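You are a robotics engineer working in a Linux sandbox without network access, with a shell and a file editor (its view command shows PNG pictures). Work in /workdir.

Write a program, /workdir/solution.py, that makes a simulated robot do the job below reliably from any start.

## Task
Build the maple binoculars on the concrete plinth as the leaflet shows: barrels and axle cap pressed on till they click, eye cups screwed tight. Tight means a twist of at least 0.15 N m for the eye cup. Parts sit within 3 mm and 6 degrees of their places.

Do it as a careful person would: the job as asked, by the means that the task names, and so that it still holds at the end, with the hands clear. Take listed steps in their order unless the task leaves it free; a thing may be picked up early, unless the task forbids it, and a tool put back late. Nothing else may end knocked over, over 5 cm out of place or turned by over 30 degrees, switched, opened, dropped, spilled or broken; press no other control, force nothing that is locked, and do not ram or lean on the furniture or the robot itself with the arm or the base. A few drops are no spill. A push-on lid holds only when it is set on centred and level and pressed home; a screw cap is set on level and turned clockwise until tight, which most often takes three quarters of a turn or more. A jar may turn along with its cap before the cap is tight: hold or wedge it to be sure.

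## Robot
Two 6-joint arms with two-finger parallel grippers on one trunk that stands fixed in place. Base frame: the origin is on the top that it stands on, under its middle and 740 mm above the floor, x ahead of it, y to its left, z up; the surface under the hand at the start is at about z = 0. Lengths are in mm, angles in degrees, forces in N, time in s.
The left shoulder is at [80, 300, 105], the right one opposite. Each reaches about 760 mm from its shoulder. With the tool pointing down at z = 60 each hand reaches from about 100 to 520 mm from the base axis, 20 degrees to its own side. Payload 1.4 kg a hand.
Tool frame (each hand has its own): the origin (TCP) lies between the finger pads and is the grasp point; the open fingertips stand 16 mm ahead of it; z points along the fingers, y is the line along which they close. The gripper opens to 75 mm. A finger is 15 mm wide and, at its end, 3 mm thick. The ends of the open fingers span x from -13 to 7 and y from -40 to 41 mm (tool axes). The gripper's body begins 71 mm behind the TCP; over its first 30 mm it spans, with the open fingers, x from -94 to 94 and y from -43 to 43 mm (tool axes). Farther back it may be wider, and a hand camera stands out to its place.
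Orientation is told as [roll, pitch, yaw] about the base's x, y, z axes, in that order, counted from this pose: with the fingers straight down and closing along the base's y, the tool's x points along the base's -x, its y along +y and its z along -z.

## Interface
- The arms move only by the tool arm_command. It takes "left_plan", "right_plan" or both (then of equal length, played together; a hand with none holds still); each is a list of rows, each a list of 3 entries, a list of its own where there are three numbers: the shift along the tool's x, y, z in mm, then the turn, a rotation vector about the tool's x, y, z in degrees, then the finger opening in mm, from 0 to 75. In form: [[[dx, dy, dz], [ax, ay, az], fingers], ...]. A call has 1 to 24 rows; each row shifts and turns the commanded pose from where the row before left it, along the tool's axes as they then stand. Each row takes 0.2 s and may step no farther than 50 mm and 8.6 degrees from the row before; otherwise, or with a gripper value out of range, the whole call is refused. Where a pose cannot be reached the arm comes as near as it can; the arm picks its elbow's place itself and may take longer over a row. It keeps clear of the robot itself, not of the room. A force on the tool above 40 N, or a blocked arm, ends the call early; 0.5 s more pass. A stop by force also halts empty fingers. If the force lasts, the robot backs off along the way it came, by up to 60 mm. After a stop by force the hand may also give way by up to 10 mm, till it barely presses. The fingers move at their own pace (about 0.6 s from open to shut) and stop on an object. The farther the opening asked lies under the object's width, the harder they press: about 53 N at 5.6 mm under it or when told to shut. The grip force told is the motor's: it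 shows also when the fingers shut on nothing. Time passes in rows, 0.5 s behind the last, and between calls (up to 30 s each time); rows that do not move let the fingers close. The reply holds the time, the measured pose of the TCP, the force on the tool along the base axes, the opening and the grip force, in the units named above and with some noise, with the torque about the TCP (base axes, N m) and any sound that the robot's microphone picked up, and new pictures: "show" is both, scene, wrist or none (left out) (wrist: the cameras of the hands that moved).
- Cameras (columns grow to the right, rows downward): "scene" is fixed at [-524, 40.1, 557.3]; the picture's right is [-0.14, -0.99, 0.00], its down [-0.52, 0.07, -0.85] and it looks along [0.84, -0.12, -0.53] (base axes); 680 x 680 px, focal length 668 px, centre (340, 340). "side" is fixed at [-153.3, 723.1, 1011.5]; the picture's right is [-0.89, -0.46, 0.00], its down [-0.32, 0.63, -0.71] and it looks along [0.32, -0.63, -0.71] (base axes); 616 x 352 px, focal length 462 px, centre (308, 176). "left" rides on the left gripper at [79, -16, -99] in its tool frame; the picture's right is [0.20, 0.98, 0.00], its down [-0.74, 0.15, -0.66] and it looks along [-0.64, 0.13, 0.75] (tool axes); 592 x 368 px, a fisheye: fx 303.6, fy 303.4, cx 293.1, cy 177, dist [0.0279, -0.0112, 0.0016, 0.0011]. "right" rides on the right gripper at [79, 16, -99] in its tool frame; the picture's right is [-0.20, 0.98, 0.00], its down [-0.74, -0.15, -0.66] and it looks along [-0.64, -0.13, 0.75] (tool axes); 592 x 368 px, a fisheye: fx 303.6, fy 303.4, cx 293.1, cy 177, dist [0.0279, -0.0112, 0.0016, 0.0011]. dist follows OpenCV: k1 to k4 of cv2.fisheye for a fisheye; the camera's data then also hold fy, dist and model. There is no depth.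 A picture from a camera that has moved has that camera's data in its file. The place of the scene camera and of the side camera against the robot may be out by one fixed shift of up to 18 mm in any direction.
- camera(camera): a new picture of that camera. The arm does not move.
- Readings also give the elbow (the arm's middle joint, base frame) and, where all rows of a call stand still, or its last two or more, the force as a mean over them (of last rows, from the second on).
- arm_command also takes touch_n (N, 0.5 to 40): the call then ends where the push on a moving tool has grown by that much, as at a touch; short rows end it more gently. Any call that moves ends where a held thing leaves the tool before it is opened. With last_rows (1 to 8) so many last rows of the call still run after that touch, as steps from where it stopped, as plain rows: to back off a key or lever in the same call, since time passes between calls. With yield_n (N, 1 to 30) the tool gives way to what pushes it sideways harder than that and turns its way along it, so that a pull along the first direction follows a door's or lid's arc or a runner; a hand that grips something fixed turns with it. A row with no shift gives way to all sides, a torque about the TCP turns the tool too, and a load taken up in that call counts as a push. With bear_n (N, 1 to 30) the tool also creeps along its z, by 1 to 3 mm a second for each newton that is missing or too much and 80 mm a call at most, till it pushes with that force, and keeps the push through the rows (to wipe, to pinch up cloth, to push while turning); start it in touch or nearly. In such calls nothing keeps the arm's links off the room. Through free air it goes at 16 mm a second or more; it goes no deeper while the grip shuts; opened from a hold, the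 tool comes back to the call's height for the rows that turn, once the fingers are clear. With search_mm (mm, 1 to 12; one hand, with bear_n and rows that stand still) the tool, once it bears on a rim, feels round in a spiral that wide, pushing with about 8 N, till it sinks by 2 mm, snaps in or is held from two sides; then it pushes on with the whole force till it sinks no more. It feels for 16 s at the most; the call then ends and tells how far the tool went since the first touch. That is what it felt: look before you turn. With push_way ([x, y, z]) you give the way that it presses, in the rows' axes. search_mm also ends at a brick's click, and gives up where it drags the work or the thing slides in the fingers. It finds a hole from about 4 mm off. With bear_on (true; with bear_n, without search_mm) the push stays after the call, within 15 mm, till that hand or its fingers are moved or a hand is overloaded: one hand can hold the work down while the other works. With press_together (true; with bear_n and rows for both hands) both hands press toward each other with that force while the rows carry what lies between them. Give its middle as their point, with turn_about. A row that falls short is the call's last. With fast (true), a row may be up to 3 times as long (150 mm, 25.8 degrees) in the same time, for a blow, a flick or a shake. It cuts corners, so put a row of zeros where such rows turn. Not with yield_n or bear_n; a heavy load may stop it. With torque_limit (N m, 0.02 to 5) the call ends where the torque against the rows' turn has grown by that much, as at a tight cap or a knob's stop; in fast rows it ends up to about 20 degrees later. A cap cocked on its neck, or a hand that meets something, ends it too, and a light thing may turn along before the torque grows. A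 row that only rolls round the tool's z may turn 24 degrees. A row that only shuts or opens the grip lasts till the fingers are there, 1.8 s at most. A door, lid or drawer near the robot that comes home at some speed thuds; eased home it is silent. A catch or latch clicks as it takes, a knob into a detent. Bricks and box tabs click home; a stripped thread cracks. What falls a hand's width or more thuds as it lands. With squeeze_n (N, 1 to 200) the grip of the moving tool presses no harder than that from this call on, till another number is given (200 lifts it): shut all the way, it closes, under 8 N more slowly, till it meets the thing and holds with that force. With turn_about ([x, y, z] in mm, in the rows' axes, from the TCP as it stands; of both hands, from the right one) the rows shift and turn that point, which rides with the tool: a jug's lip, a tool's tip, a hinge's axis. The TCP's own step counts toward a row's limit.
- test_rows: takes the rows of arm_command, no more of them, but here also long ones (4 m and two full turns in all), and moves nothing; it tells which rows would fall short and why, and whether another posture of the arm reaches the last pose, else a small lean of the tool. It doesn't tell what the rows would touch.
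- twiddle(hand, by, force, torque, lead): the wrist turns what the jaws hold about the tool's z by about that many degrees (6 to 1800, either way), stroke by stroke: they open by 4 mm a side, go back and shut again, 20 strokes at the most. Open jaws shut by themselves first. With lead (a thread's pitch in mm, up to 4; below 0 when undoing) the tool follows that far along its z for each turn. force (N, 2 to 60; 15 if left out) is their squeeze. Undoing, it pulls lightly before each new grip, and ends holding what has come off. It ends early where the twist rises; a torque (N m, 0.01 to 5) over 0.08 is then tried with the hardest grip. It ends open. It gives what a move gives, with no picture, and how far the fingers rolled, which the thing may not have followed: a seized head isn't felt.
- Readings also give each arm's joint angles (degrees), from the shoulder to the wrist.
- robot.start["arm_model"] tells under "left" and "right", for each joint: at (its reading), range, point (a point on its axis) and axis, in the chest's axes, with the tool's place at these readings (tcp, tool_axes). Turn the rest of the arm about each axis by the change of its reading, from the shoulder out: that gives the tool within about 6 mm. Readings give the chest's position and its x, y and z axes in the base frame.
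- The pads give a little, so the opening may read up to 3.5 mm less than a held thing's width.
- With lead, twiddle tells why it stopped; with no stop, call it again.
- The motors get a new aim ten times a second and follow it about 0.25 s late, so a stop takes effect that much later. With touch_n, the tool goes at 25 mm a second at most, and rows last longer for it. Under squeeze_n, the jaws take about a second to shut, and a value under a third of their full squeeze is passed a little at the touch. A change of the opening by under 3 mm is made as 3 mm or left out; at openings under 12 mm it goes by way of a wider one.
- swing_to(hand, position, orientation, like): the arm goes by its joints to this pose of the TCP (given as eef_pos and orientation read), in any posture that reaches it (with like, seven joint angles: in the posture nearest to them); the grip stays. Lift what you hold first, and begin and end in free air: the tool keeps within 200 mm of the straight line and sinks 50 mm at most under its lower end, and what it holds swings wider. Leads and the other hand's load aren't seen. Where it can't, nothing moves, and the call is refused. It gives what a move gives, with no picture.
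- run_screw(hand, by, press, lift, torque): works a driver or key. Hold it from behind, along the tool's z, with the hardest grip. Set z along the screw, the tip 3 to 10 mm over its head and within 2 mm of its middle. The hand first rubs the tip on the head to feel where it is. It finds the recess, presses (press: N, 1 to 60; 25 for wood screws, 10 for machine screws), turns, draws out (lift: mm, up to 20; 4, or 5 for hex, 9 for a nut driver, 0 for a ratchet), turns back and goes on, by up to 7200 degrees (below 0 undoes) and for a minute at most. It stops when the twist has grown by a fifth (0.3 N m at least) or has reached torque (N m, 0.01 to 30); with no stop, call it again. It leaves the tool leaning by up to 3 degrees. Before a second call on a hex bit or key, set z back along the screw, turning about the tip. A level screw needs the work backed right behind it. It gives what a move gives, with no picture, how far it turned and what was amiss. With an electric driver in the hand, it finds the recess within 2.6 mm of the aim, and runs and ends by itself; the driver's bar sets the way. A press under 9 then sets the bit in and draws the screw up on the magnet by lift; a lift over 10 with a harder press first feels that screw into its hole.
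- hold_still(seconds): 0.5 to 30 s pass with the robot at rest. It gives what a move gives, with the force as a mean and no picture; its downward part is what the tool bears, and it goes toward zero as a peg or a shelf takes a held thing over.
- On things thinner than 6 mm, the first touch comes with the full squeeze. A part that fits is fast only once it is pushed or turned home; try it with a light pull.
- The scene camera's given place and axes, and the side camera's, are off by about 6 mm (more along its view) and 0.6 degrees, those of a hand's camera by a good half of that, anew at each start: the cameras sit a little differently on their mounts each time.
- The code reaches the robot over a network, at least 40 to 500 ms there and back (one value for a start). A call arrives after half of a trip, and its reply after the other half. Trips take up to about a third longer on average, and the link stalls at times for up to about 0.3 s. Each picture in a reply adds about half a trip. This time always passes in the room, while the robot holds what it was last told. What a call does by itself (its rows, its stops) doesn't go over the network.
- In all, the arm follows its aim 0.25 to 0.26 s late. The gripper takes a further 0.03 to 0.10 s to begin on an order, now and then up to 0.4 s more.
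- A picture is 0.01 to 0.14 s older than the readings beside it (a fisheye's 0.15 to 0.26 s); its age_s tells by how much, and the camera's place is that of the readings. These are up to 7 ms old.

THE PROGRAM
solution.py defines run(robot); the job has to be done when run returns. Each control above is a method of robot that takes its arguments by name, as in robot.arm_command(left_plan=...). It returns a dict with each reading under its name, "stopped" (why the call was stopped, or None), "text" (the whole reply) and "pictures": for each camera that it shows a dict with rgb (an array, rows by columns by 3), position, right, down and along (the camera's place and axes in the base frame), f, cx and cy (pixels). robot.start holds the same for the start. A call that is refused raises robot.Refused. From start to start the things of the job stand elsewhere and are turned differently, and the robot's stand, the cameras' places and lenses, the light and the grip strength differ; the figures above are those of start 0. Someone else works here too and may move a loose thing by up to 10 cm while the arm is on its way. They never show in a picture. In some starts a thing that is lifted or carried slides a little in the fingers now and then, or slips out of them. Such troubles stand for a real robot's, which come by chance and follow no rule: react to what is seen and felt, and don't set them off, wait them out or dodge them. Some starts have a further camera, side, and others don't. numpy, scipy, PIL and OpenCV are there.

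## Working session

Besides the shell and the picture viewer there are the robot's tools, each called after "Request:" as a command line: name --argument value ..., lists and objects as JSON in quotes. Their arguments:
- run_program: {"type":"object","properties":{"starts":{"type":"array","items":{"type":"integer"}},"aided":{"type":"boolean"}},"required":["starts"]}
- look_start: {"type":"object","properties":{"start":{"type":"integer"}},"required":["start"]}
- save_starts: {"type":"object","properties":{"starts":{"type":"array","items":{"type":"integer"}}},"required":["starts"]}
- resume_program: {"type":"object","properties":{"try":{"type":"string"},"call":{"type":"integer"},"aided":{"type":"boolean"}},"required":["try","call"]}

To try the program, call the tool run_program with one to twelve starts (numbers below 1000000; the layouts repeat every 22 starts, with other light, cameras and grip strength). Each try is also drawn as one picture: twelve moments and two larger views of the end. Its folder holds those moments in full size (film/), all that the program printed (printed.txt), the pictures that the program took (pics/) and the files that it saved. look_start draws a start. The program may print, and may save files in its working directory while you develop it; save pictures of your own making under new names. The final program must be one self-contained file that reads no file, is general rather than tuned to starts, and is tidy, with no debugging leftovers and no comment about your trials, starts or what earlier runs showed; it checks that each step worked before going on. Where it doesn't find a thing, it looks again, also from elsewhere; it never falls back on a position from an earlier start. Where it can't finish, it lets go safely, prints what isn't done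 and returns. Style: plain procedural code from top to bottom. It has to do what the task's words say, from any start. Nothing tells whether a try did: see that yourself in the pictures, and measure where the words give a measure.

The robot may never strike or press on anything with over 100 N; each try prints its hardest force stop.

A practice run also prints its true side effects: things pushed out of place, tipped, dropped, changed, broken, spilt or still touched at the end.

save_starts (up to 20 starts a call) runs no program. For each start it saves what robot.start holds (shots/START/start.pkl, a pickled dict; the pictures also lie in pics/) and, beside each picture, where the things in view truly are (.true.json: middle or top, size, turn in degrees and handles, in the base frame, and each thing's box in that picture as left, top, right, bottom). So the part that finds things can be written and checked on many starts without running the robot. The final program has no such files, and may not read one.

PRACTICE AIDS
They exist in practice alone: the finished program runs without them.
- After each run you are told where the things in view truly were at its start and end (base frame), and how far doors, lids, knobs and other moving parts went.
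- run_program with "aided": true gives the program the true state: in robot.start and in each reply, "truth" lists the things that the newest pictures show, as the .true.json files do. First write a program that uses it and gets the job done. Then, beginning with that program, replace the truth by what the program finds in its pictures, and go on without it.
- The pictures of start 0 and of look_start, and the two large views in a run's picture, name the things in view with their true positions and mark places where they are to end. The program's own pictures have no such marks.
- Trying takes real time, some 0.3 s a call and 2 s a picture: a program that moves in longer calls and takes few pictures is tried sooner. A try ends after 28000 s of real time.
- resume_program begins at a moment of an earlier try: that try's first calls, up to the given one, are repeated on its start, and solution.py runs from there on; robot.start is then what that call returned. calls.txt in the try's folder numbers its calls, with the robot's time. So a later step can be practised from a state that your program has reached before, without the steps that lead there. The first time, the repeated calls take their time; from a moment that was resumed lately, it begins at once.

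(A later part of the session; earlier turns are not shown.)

```bash
cd /workdir; cat src/5_move.py src/6_survey.py
```

```text
# ---------------------------------------------------------------- keeping clear

BOARD_WIDTH, BOARD_LENGTH, BOARD_LEAN = 422, 303, 30
BOARD = shape("grey", [solid(0, BOARD_LENGTH + 4, 1, x=(0, 30), y=BOARD_WIDTH / 2)])
STAND = shape("grey", [solid(0, 60, 1, x=(40, 192), y=BOARD_WIDTH / 2), solid(60, 200, 1, x=(120, 192), y=BOARD_WIDTH / 2)])
POST = shape("grey", [solid(0, 40, 54), solid(40, 90, 44)])
POLE = shape("grey", [solid(0, 600, 30)])
ARM_BASE = shape("grey", [solid(0, 6, 5, x=(-45, 45), y=100), solid(6, 150, 50)])
KEEP_OUT = [solid(0, 60, 55, y=72), solid(60, 85, 44, y=72), solid(85, 165, 68)]  # the robot goes no nearer to an arm's base
OWN_CIRCLE = 300  # no wall stands this near to an arm's base
TALLEST_PART = 78
ROOM = 14  # kept round the hand and what it carries on their way


def fixture(form, pose):
    return Record(form=form, pose=pose, holder=None, built=True)


def held_by(arm):
    return next((part for part in job.parts if part.holder is arm), None)


def opened_balls(arm, opening):
    return arm.balls[:, :4] + np.outer(arm.balls[:, 4], [0, opening / 2, 0, 0])


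def arm_balls(arm, joints, opening, laden=True):
    """Centres, radii, and the number of those that go with the hand, for an array of postures."""
    poses = chain(true_base(arm), joints)
    hand, part = opened_balls(arm, opening), held_by(arm)
    if part and laden:
        hand = np.vstack([hand, np.c_[apply(mount(arm) @ part.pose, part.form.balls[:, :3]), part.form.balls[:, 3]]])
    groups = [(6, hand)] + list(LINK_BALLS.items())
    return (np.concatenate([apply(poses[:, link], balls[:, :3]) for link, balls in groups], 1),
            np.concatenate([balls[:, 3] for _, balls in groups]), len(hand))


def clearance(arm, joints, opening, ignore=(), laden=True):
    """For each posture, the least room between the arm and all else; 40 stands for plenty."""
    centres, radii, in_hand = arm_balls(arm, joints, opening, laden)
    room = np.minimum(centres[..., 2] - radii + np.where(radii < 6, 8, 0), 40)
    to_wall = (job.walls[:, 2] - centres[..., :2] @ job.walls[:, :2].T).min(-1)
    room = np.minimum(room, np.maximum(to_wall, OWN_CIRCLE - norm(centres[..., :2] - arm.base[:2, 3], axis=-1)) - radii)
    own = centres[:, :in_hand, None] - centres[:, None, in_hand:in_hand + len(LINK_BALLS[1]):2]
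    room[:, :in_hand] = np.minimum(room[:, :in_hand], norm(own, axis=-1).min(-1) - radii[:in_hand] - 45)
    as_read = arm_balls(arm, joints - arm.error[ZERO], opening, False)
    bare = as_read[0][:, :as_read[2]] - arm.error[:3]
    allowed = np.min([distance_to(KEEP_OUT, bare - each.base[:3, 3]) for each in job.arms.values()]
                     + [distance_to(POST.layers, bare) - 8], 0)
    room[:, :as_read[2]] = np.minimum(room[:, :as_read[2]], allowed - radii[:as_read[2]])
    squares = (centres ** 2).sum(-1)
    for thing in job.parts + job.fixtures + job.leaflet + job.planned:
        if thing.holder or any(thing is other for other in ignore):
            continue
        middle = apply(thing.pose, thing.form.middle)
        near = squares - 2 * centres @ middle + middle @ middle < (thing.form.size + radii + 30) ** 2
        if thing.form is ARM_BASE and norm(thing.pose[:3, 3] - arm.base[:3, 3]) < 1:
            near[:, in_hand:] = False
        if near.any():
            distance = distance_to(thing.form.layers, apply(inv(thing.pose), centres[near]))
            radius = radii[np.nonzero(near)[1]]
            room[near] = np.minimum(room[near], distance - radius - (0 if thing.built else np.minimum(radius / 2, 5)))
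    other = other_arm(arm)
    far, far_radii, _ = arm_balls(other, other.rest[None], 75, False)
    far, far_radii, big = far[0, far_radii > 3], far_radii[far_radii > 3], radii > 3
    apart = np.sqrt(np.abs(squares[:, big, None] - 2 * centres[:, big] @ far.T + (far ** 2).sum(1))) - far_radii
    room[:, big] = np.minimum(room[:, big], apart.min(-1) - radii[big] - 40)
    return room.min(1)


def lowest(arm, joints):
    """For each posture, the height of the lowest point of the hand and what it carries."""
    centres, radii, in_hand = arm_balls(arm, joints, 75)
    return (centres[:, :in_hand, 2] - radii[:in_hand]).min(1)


def other_arm(arm):
    return next(other for other in job.arms.values() if other is not arm)


STRIDE = np.array([3.5, 3.5, 3.5, 6, 6, 7.5])  # degrees of each joint for a row


def between(start, end, pace=1.0):
    """The postures from start (left out) to end, at most pace strides apart."""
    count = int(np.abs((end - start) / STRIDE).max() / pace) + 1
    return np.linspace(start, end, count + 1)[1:]


def route(arm, start, goal, opening):
    """Postures that lead from start to goal without touching anything, above the loose parts where the ends allow."""
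    at_ends = clearance(arm, np.array([start, goal]), opening)
    floor = min(TALLEST_PART + 5, lowest(arm, np.array([start, goal])).min() - 5)

    def clear(a, b):
        for pace in (2, 0.35):
            path = between(a, b, pace)
            off_ends = [np.abs((path - end) / STRIDE).max(1) for end in (start, goal)]
            need = np.min([np.full(len(path), ROOM)] + [room - 2 + off for room, off in zip(at_ends, off_ends)], 0)
            if lowest(arm, path).min() < floor or (clearance(arm, path, opening) < need).any():
                return False
        return True

    if clear(start, goal):
        return [goal]
    leaving, arriving = [], []
    for scatter in (1, 2, 4, 7):
        share = job.random.uniform(-0.1, 1.1, (150, 1)).clip(0, 1)
        stops = start + share * (goal - start) + scatter * (
            job.random.normal(size=(150, 6)) * [3, 5, 5, 6, 5, 8] + [0, -5, 0, 0, 0, 0])
        stops = stops[(slack(arm, stops) > 4) & (lowest(arm, stops) > floor)]
        stops = stops[clearance(arm, stops, opening) > ROOM + 5] if len(stops) else stops
        for stop in sorted(stops, key=lambda s: norm((s - start) / STRIDE) + norm((s - goal) / STRIDE))[:25]:
            from_start, to_goal = clear(start, stop), clear(stop, goal)
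            if from_start and to_goal:
                return [stop, goal]
            leaving += [stop] * from_start
            arriving += [stop] * to_goal
        pairs = sorted(itertools.product(leaving, arriving), key=lambda pair: norm((pair[0] - pair[1]) / STRIDE))
        for first, second in pairs[:25]:
            if clear(first, second):
                return [first, second, goal]
    raise Trouble(f"the {arm.name} arm finds no free way")


# ---------------------------------------------------------------- moving

# A command has to lead a joint: by its friction, by more of that for each N m of load, and by its sag for each N m.
RUB, DRAG, SAG = range(3)
LEAD_MEAN = np.array([[0.6, 0.5, 0.5, 1.25, 1.15, 0.9], [0, 0.14, 0.14, 0, 0, 0], [0, -0.04, -0.04, -0.15, 0, 0]])
LEAD_SPREAD = np.array([[0.1, 0.1, 0.1, 0.2, 0.2, 0.15], [0, 0.02, 0.02, 0, 0, 0], [0, 0.02, 0.02, 0.15, 0.15, 0]])

# A joint cannot be led by less than a few tenths of a degree. A short pulse beyond KICK moves it by smaller steps.
KICK = np.array([0.95, 1.0, 1.0, 1.7, 1.6, 1.2])
KICK_YIELD = 0.45  # degrees of movement for each degree of pulse
KICK_SCATTER = np.array([0.5, 0.5, 0.5, 0.25, 0.17, 0.17])  # as a share of the step
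JOINTS = np.arange(6)
DRIFT_ROWS = 30  # after so many rows their sum may no longer be the commanded pose


def take_readings(reply):
    """Follows the joint readings, less the give of the links. Pictures set them more finely."""
    for arm in job.arms.values():
        arm.angles = list(reply[arm.name + "_joint angles"])
        angles = np.delete(arm.angles, 2) - [0, 0, 0, 0, 90, 0]
        angles[[0, 4, 5]] *= -np.sign(arm.base[1, 3])
        arm.strain = np.zeros(6) if arm.aim is None else arm.aim - angles
        arm.read = arm.read + (angles - GIVE * arm.strain) - arm.told
        arm.told, arm.width = angles - GIVE * arm.strain, reply[arm.name + "_gripper_width"]
    job.heard += str(reply.get("heard") or "")
    return reply


def anchor(arm):
    """Rows count from the commanded pose, which is unknown after a stop and drifts on long ways. This sets it anew."""
    aim = rest_aim(arm, posture(arm))
    pose = chain(arm.base, aim)[6]
    level = pose @ DOWN
    angles = [np.arctan2(level[2, 1], level[2, 2]), -np.arcsin(level[2, 0]), np.arctan2(level[1, 0], level[0, 0])]
    try:
        reply = job.robot.swing_to(hand=arm.name, position=pose[:3, 3].tolist(),
                                   orientation=(np.array(angles) / DEG).tolist(), like=arm.angles)
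    except job.robot.Refused:
        if arm.aim is None:
            arm.aim, arm.sent, arm.rows = aim, pose, DRIFT_ROWS + 1
        return
    arm.aim, arm.sent, arm.rows = aim, pose, 0
    take_readings(reply)


def command(arm, aims, opening=None, **options):
    """Plays commanded joint angles as rows, then sets a new opening. Where it ends early, arm.aim is None.

    The rows are rounded as the robot rounds them, so that their sum stays its commanded pose.
    """
    if arm.aim is None:
        anchor(arm)
    aims, rows = list(np.clip(aims, LOWEST + 0.2, HIGHEST - 0.2)), []
    for start, end in zip([arm.aim] + aims, aims):
        step = gap(arm.sent, chain(arm.base, end)[6])
        count = int(max(norm(step[:3]) / 44, norm(step[3:]) / 8)) + 1
        for pose in chain(arm.base, np.linspace(start, end, count + 1)[1:])[:, 6]:
            step = inv(arm.sent) @ pose
            rows.append([step[:3, 3].round(1).tolist(), rotvec(step).round(2).tolist(), arm.opening])
            arm.sent = arm.sent @ nudge(np.eye(4), np.ravel(rows[-1][:2]))
    if opening is not None:
        arm.opening = float(np.clip(opening, 0, 75))
        rows.append([[0, 0, 0], [0, 0, 0], arm.opening])
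    arm.rows += len(rows)
    for first in range(0, len(rows), 24):
        arm.aim = None
        reply = job.robot.arm_command(**{arm.name + "_plan": rows[first:first + 24]}, **options)
        if reply["stopped"] or any("out of reach" in key for key in reply):
            break
        arm.aim = aims[-1]
    return take_readings(reply)


def rest_aim(arm, joints):
    """The command under which the joints stand unstrained in this true posture."""
    return joints - joint_error(arm, joints - arm.error[ZERO]) + arm.lead[SAG] * loads(joints)


def friction(arm, joints):
    """How far a command has to lead each joint to keep it moving."""
    return arm.lead[RUB] + arm.lead[DRAG] * np.abs(loads(joints))


def leading(arm, path):
    """The commands that lead the joints through true postures, and the way that each joint went last."""
    before, way, aims = posture(arm), np.zeros(6), []
    for point in path:
        moving = np.abs(point - before) > 0.02
        way, before = np.where(moving, np.sign(point - before), way), np.where(moving, point, before)
        aims.append(rest_aim(arm, before) + way * friction(arm, before))
    return aims, way


def drive(arm, path, **options):
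    """Moves through true postures and eases off at the end."""
    aims, way = leading(arm, path)
    command(arm, aims + aims[-1:] * 2 + [rest_aim(arm, path[-1])], **options)
    return way


def learn_lead(arm, way, miss):
    """A Kalman update of the arm's leads, from how far the joints that went this way have fallen short."""
    load = loads(arm.read)
    rates = np.hstack([np.diag(way), np.diag(way * np.abs(load)), np.diag(np.abs(way) * load)])
    doubt = arm.lead_doubt + np.diag(LEAD_SPREAD.ravel() ** 2) / 200
    gain = doubt @ rates.T @ inv(rates @ doubt @ rates.T + 0.3 ** 2 * np.eye(6))
    arm.lead += (gain @ np.clip(miss, -0.8, 0.8)).reshape(3, 6)
    arm.lead_doubt = doubt - gain @ rates @ doubt


def free_move(arm, path):
    """A move that meets nothing, and so shows how far the joints lag."""
    if arm.rows > DRIFT_ROWS:
        anchor(arm)
    start = posture(arm)
    way = drive(arm, path)
    if arm.aim is None:
        raise Trouble(f"the {arm.name} arm was stopped on its way")
    learn_lead(arm, way * (way * (path[-1] - start) > 1), path[-1] - posture(arm))


def travel(arm, goal):
    path, start = [], posture(arm)
    for stop in route(arm, start, goal, max(arm.width, 0 if held_by(arm) else arm.opening)):
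        ease = np.linspace(0, 1, int(1.3 * len(between(start, stop))) + 2)[1:, None]
        path += list(start + (stop - start) * (1 - np.cos(np.pi * ease)) / 2)
        start = stop
    free_move(arm, path)


def glide(arm, joints, point, goal, pace):
    """Postures, pace mm apart, that take a point of the hand (a pose in the tool's axes) straight to a goal.

    Where a joint is at its limit, the hand leans instead.
    """
    base, weights, path = true_base(arm), np.array([1, 1, 1, 0.7, 0.7, 0.7]), []
    low, high = LOWEST + 1.7 + arm.error[ZERO], HIGHEST - 1.7 + arm.error[ZERO]
    start = chain(base, joints)[6] @ point
    step = gap(start, goal)
    for share in np.linspace(0, 1, int(max(norm(step[:3]), 2 * norm(step[3:])) / pace) + 2)[1:]:
        for _ in range(4):
            poses = chain(base, joints)
            now = poses[6] @ point
            miss = gap(now, nudge(start, share * step)) * weights
            rates = jacobian(poses, now[:3, 3]) * weights[:, None]
            for _ in range(2):
                change = np.linalg.solve(rates.T @ rates + 0.05 * np.eye(6), rates.T @ miss)
                rates = rates * ~(((joints >= high) & (change > 0)) | ((joints <= low) & (change < 0)))
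            joints = np.clip(joints + np.clip(change, -5, 5), low, high)
        path.append(joints)


def inch(arm, change):
    """A small step of some joints."""
    read, start, way = arm.read, posture(arm), np.sign(change)
    end = rest_aim(arm, start + change)
    if np.abs(change).max() > 0.8:
        drive(arm, [start + change * (np.abs(change) > 0.4)])
        return
    rows = (way > 0).astype(int), JOINTS
    pulse = way * (arm.kick[rows] + arm.lead[DRAG] * np.abs(loads(start))) + change / KICK_YIELD
    command(arm, [rest_aim(arm, start) + pulse, end, end])
    arm.read = np.where((way == 0) & (np.abs(arm.read - read) < 0.15), read, arm.read)
    short = np.clip(way * (start + change - posture(arm)), -0.3, 0.3)
    arm.kick[rows] = np.clip(arm.kick[rows] + 0.4 * short / KICK_YIELD, KICK - 0.6, KICK + 0.6)


JOINT_SETS = grid(*[(0, 1)] * 6)[1:]


def amend(arm, now, goal, weights):
    """Inches a pose that goes with the hand towards its goal, by the set of joints that promises most."""
    if arm.rows > DRIFT_ROWS:
        anchor(arm)
    miss = weights @ gap(now, goal)
    rates = weights @ jacobian(chain(true_base(arm), posture(arm)), now[:3, 3])
    used = rates * JOINT_SETS[:, None]
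    changes = np.linalg.solve(used.transpose(0, 2, 1) @ used + 0.1 * np.eye(6), (miss @ used)[..., None])[..., 0]
    scatter = (0.06 * JOINT_SETS + KICK_SCATTER * np.minimum(np.abs(changes), 0.6)) * norm(rates, axis=0)
    beyond = slack(arm, posture(arm) + changes) < min(1.7, slack(arm, posture(arm)) - 0.01)
    caution = 0.7 if norm(miss) < 2.5 else 0.2
    inch(arm, changes[np.argmin(norm(miss - changes @ rates.T, axis=1) ** 2 + caution * norm(scatter, axis=1) ** 2 + 100 * beyond)])


def settle(arm, point, goal, weights, tries=10):
    """Inches a point of the hand (a pose in the tool's axes) to its goal. Gives the weighted miss that is left."""
    for attempt in range(tries + 1):
        now = tool_pose(arm) @ point
        miss = norm(weights @ gap(now, goal))
        if miss < 1 + 0.025 * attempt ** 2 or attempt == tries:
            return miss
        amend(arm, now, goal, weights)


def relax(arm):
    command(arm, [rest_aim(arm, posture(arm))] * 2)


def set_fingers(arm, opening):
    command(arm, [rest_aim(arm, posture(arm))], opening)


def look(arm, searching=False):
    """Takes a picture with the hand's camera. It corrects the known parts' poses and, when searching, the list of parts."""
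    view = new_view(job.robot.camera(camera=arm.name)["pictures"][arm.name], arm.name)
    arm.read = view.read
    if searching:
        read_view(view)
    else:
        absorb(view)
    return view


# ---------------------------------------------------------------- the table

CELL = 8
CELL_AXES = np.arange(-300, 1100, CELL), np.arange(-1000, 900, CELL)
CELLS = grid(*CELL_AXES, [0])
MAP_SHAPE = tuple(len(axis) for axis in CELL_AXES)


def cell_colours(view, z=0):
    """The colour that each cell of the table shows at the height z (-1 if it is not in view), and its pixel."""
    pixels = project(view, apply(inv(view.pose), CELLS + z * UP))
    open_to = within(view, pixels, 2) & (sample(view.hand, pixels) == 0)
    return np.where(open_to, sample(view.colours, pixels).astype(int), -1), pixels


def bare_cells(view):
    colours, pixels = cell_colours(view)
    plain = cv2.erode((view.colours == COLOUR_INDEX["table"]).astype(np.uint8), np.ones((3, 3)))
    return (colours >= 0) & (sample(plain, pixels) > 0) & (norm(CELLS - view.pose[:3, 3], axis=1) < 4 * view.pose[2, 3])


def map_table(views):
    """Outlines the table top. Its sides that face away from the robot count as walls."""
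    bare = np.any([bare_cells(view) for view in views], 0).reshape(MAP_SHAPE).astype(np.uint8)
    _, labels, sizes, _ = cv2.connectedComponentsWithStats(cv2.morphologyEx(bare, cv2.MORPH_OPEN, np.ones((4, 4))))
    cells = CELLS[((labels > 0) & (sizes[labels, 4] > 0.1 * sizes[1:, 4].max())).ravel(), :2]
    sides = ConvexHull(cells).equations
    job.inland = -(CELLS[:, :2] @ sides[:, :2].T + sides[:, 2]).max(1)
    job.walls = sides[sides[:, 0] > -0.3] * [1, 1, -1] - [0, 0, 5]


def board_pose(x, y, yaw):
    return shift(x, y) @ turn(2, yaw) @ turn(1, BOARD_LEAN)


def find_leaflet(views):
    """Places the leaflet's board where the pictures show white on it and bare table round its foot."""
    def evidence(z):
        white, bare = np.zeros((2, len(CELLS)), np.float32)
        for view in views:
            colours, pixels = cell_colours(view, z)
            bright = np.log(sample(view.tone[..., 1], pixels)) > view.light + 0.25
            white += (colours > 0) & (colours <= COLOUR_INDEX["concrete"]) & bright
            bare += colours == COLOUR_INDEX["table"]
        return (np.minimum(white, 3) / 3 - 3 * np.minimum(bare, 2) / 2).reshape(MAP_SHAPE), np.minimum(bare, 1).reshape(MAP_SHAPE)

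    across = np.linspace(-0.48, 0.48, 13) * BOARD_WIDTH
    probes = [(evidence(z)[0], grid([z * np.tan(BOARD_LEAN * DEG) + 4], across)) for z in (10, 60, 120, 190, 250)]
    around = np.vstack([grid([-8, -24], across), grid([10, 40], np.array([-1, 1]) * (BOARD_WIDTH / 2 + 12))])
    probes.append((evidence(0)[1], around))
    best = (-np.inf, None)
    for yaw in np.arange(-80, 80, 1.5):
        score = np.zeros(MAP_SHAPE, np.float32)
        for image, points in probes:
            for step in np.round(points @ turn(2, yaw)[:2, :2].T / CELL).astype(int):
                score += np.roll(image, -step, (0, 1))
        score = np.where(job.inland > 0, score.ravel(), -np.inf)
        if score.max() > best[0]:
            best = (score.max(), (*CELLS[score.argmax(), :2], yaw))
    x, y, yaw = best[1]
    job.leaflet = [fixture(BOARD, board_pose(x, y, yaw)), fixture(STAND, shift(x, y) @ turn(2, yaw))]


def free_room(ignore=None):
    """How far each cell of the table top lies from its edge and from all that stands on it."""
    room, top = job.inland.copy(), job.inland > 0
    for thing in job.parts + job.fixtures + job.leaflet:
        if not thing.holder and thing is not ignore:
            for z in (5, 25):
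                room[top] = np.minimum(room[top], distance_to(thing.form.layers, apply(inv(thing.pose), CELLS[top] + z * UP)))
    return room


def label_sign(views):
    """How plainly the pictures show the red label on the plinth's -y side (above 0) or on its +y side."""
    plinth, total = named("plinth")[0], 0
    for view, side in itertools.product(views, (-1, 1)):
        place_camera(view)
        pose, redness = seen_pose(view, plinth), []
        for along in (np.arange(-18, 19, 4), np.r_[-70:-39:6, 40:71:6]):
            points = grid(along, [side * 45.4], (13, 16, 19))
            pixels = project(view, apply(pose, points[in_sight(view, plinth, pose, points)]))
            if len(pixels) > 12:
                tone = sample(view.tone, pixels)
                redness.append(np.percentile(np.log(tone[:, 0] / tone[:, 1]), 60))
        eye = inv(pose)[:3, 3]
        if len(redness) == 2 and side * unit(eye)[1] > 0.3:
            total -= side * np.clip((redness[0] - redness[1] - 0.1) / 0.1, -1, 2) * min(1, 300 / norm(eye))
    return total


# ---------------------------------------------------------------- looking round

def outlook(arm, azimuth, radius, z, tilt, aside=0, roll=0):
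    """Postures with the hand at a place round the arm's base. Angles count towards the robot's middle."""
    inward = -np.sign(arm.base[1, 3])
    hand = turn(1, -np.asarray(tilt)) @ DOWN @ turn(0, inward * np.asarray(aside)) @ turn(2, inward * np.asarray(roll))
    hand[..., 0, 3], hand[..., 2, 3] = radius, z
    return solve(np.eye(4), turn(2, inward * np.asarray(azimuth)) @ hand)


def park(arm):
    """Draws the arm back over its own base."""
    rests = outlook(arm, np.array([0, -20, -40, 20]), 150, 165, 5)
    arm.rest = rests[np.argmax(np.minimum(clearance(arm, rests, 75), 25))]
    if np.abs(arm.rest - posture(arm)).max() > 3:
        travel(arm, arm.rest)


def draw_back(arm):
    """The first move, when nothing is known of the room: straight back towards the base."""
    arm.rest = np.r_[posture(arm)[0], outlook(arm, 0, 150, 165, 5)[1:]]
    free_move(arm, between(posture(arm), arm.rest))


def look_round(arm):
    """Pictures from close to the arm's base, turned every way so that its errors show."""
    views = []
    for place in ((25, 175, 160, 5, 0, 0), (40, 190, 190, 20, 10, 15), (60, 165, 150, 0, 0, -15),
                  (80, 200, 200, 25, -10, 10), (50, 215, 230, 35, 15, 40), (30, 160, 150, 0, -20, -35),
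                  (5, 140, 135, -10, 0, 0), (-10, 210, 220, 30, 0, -25), (-40, 170, 170, 10, 15, 20)):
        goal = outlook(arm, *place)
        if slack(arm, goal) > 2 and clearance(arm, goal[None], 75)[0] > ROOM and lowest(arm, goal[None])[0] > TALLEST_PART + 10:
            travel(arm, goal)
            views.append(look(arm, searching=True))
    park(arm)
    return views


def study(views):
    """Makes a new map of the parts from these pictures. Gives the length of the edges that agree with it."""
    for part in list(job.parts):
        forget(part)
    for view in views + views:
        read_view(view)
    return sum(fit.length for view in views for fit in view.seen.values())


def calibrate(arm, views):
    """Learns an arm's errors on a map of its own. The first picture sways the outcome, so several are tried."""
    outcomes = []
    for first in range(3):
        arm.error = ERROR_MEAN.copy()
        set_doubt(arm.slot, ERROR_SPREAD)
        outcomes.append((study(views[first:] + views[:first]), arm.error, job.doubt[arm.slot, arm.slot].copy()))
    for part in list(job.parts):
        forget(part)
    _, arm.error, doubt = max(outcomes, key=lambda outcome: outcome[0])
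    job.doubt[arm.slot, arm.slot] = 3 * doubt


def survey():
    """Learns each arm's errors, then makes one map from all the pictures."""
    views = []
    for arm in job.arms.values():
        draw_back(arm)
    for arm in job.arms.values():
        own = look_round(arm)
        calibrate(arm, own)
        views += own
    study(views)
    fixed = [new_view(picture, name) for name, picture in job.robot.start["pictures"].items() if name not in job.arms]
    map_table(views + fixed)
    find_leaflet(views)
    job.surveyed = True
    search(views + fixed)
    if "plinth" in lacking():
        raise Trouble("the plinth is not to be found")
    face_label(views)


def face_label(views):
    """Turns the plinth's axes so that the label is on its -y side, with more pictures if need be."""
    plinth = named("plinth")[0]
    for x, y in ((0, 90), (0, -90), (60, 60), (-60, -60), (60, -60), (-60, 60)):
        if abs(label_sign(views)) > 1.5:
            break
        views = views + look_over(np.exp(-norm(CELLS - apply(plinth.pose, np.array([x, y, 0])), axis=1) / 15))
    if abs(label_sign(views)) < 0.5:
        raise Trouble("the plinth's label is not to be seen")
    plinth.pose = plinth.pose @ turn(2, 0 if label_sign(views) > 0 else 180)


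def best_outlooks(weights, views):
    """Arms and free postures, away from these views, from which a picture shows most of the weighted cells well."""
    chosen = job.random.choice(len(CELLS), 200, p=weights / weights.sum())
    found = []
    for arm in job.arms.values():
        places = grid(np.arange(-75, 110, 15), np.arange(130, 660, 55), (125, 170, 230), (-15, 5, 25, 45), (0,), (-45, 0, 45))
        goals = outlook(arm, *places.T)
        goals = goals[slack(arm, goals) > 4]
        tools = tool_pose(arm, goals)
        gain = well_seen(arm.view, apply(inv(tools @ mount(arm)), CELLS[chosen])).sum(1)
        gain *= tools[:, 1, 3] * np.sign(arm.base[1, 3]) > -60
        for view in views:
            gain *= 1 - 0.7 * np.exp(-(norm((tools @ mount(arm) - view.pose)[:, :3, 3], axis=1) / 60) ** 2)
        gain /= 1 + np.abs((goals - posture(arm)) / STRIDE).max(1) / 60 + 0.5 * (arm is not job.working)
        order = np.argsort(-gain)[:400]
        order = order[(clearance(arm, goals[order], 75) > 25) & (lowest(arm, goals[order]) > TALLEST_PART + 15)][:4]
        found += [(gain[i], arm, goals[i]) for i in order]
    return [entry[1:] for entry in sorted(found, key=lambda entry: -entry[0])]


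def look_over(weights, views=()):
    """Takes a new picture of the weighted cells. Gives a list of that view, or an empty one if no arm gets there."""
    for arm, goal in best_outlooks(weights, views):
        try:
            take_over(arm)
            arm.opening = 75.0
            travel(arm, goal)
        except Trouble:
            continue
        return [look(arm, searching=True)]
    return []


def well_seen(view, seen):
    """How good a picture gives of points in the camera's axes, from 0 to 1."""
    pixels = project(view, seen)
    open_to = within(view, pixels, 25) & (sample(cv2.dilate(view.hand, np.ones((31, 31))), pixels) == 0)
    return open_to * np.clip((400 - norm(seen, axis=-1)) / 150, 0, 1)


def hints(view):
    """How strongly each cell is suggested by a patch of about the size and colour of a lacking part."""
    strength = np.zeros(len(CELLS))
    for patch in patches(view, lacking())[0]:
        spot = on_level(view, patch.pixel, 8)
        size = np.sqrt(patch.area / np.pi) * norm(spot - view.pose[:3, 3]) / view.focal[0]
        if any(SHAPES[name].colour == patch.colour and 0.35 < size / SHAPES[name].size < 1.3 for name in lacking()):
            strength += np.exp(-(norm(CELLS - spot, axis=1) / 25) ** 2)
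    return strength


def search(views, near=None, tries=25):
    """Looks where the pictures hint at a part or have not shown bare table, till no part is lacking."""
    interest = np.ones(len(CELLS)) if near is None else 0.01 + np.exp(-(norm(CELLS[:, :2] - near[:2], axis=1) / 120) ** 2)
    interest *= np.min([norm(CELLS - arm.base[:3, 3], axis=1) for arm in job.arms.values()], 0) < 760
    hinted = [(view, hints(view)) for view in views if lacking()]
    for view in views:
        interest *= np.where(bare_cells(view), 0.05 if view.arm else 0.3, 1)
    for _ in range(tries):
        if not lacking():
            return
        weights = (interest + 30 * sum(strength for _, strength in hinted)) * (free_room() > 15)
        sought = lacking()
        for view in look_over(weights, [old for old, _ in hinted]):
            left = np.where(bare_cells(view), 0.03, 1 - 0.7 * well_seen(view, apply(inv(view.pose), CELLS)))
            interest *= left
            hinted = [(old, strength * left * (lacking() == sought or hints(old) > 0.01)) for old, strength in hinted]
            hinted.append((view, 0.3 * left * hints(view)))


def take_over(arm):
    """Gets the other arm out of the way of this one."""
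    if job.working is not arm:
        park(other_arm(arm))
    job.working = arm
```

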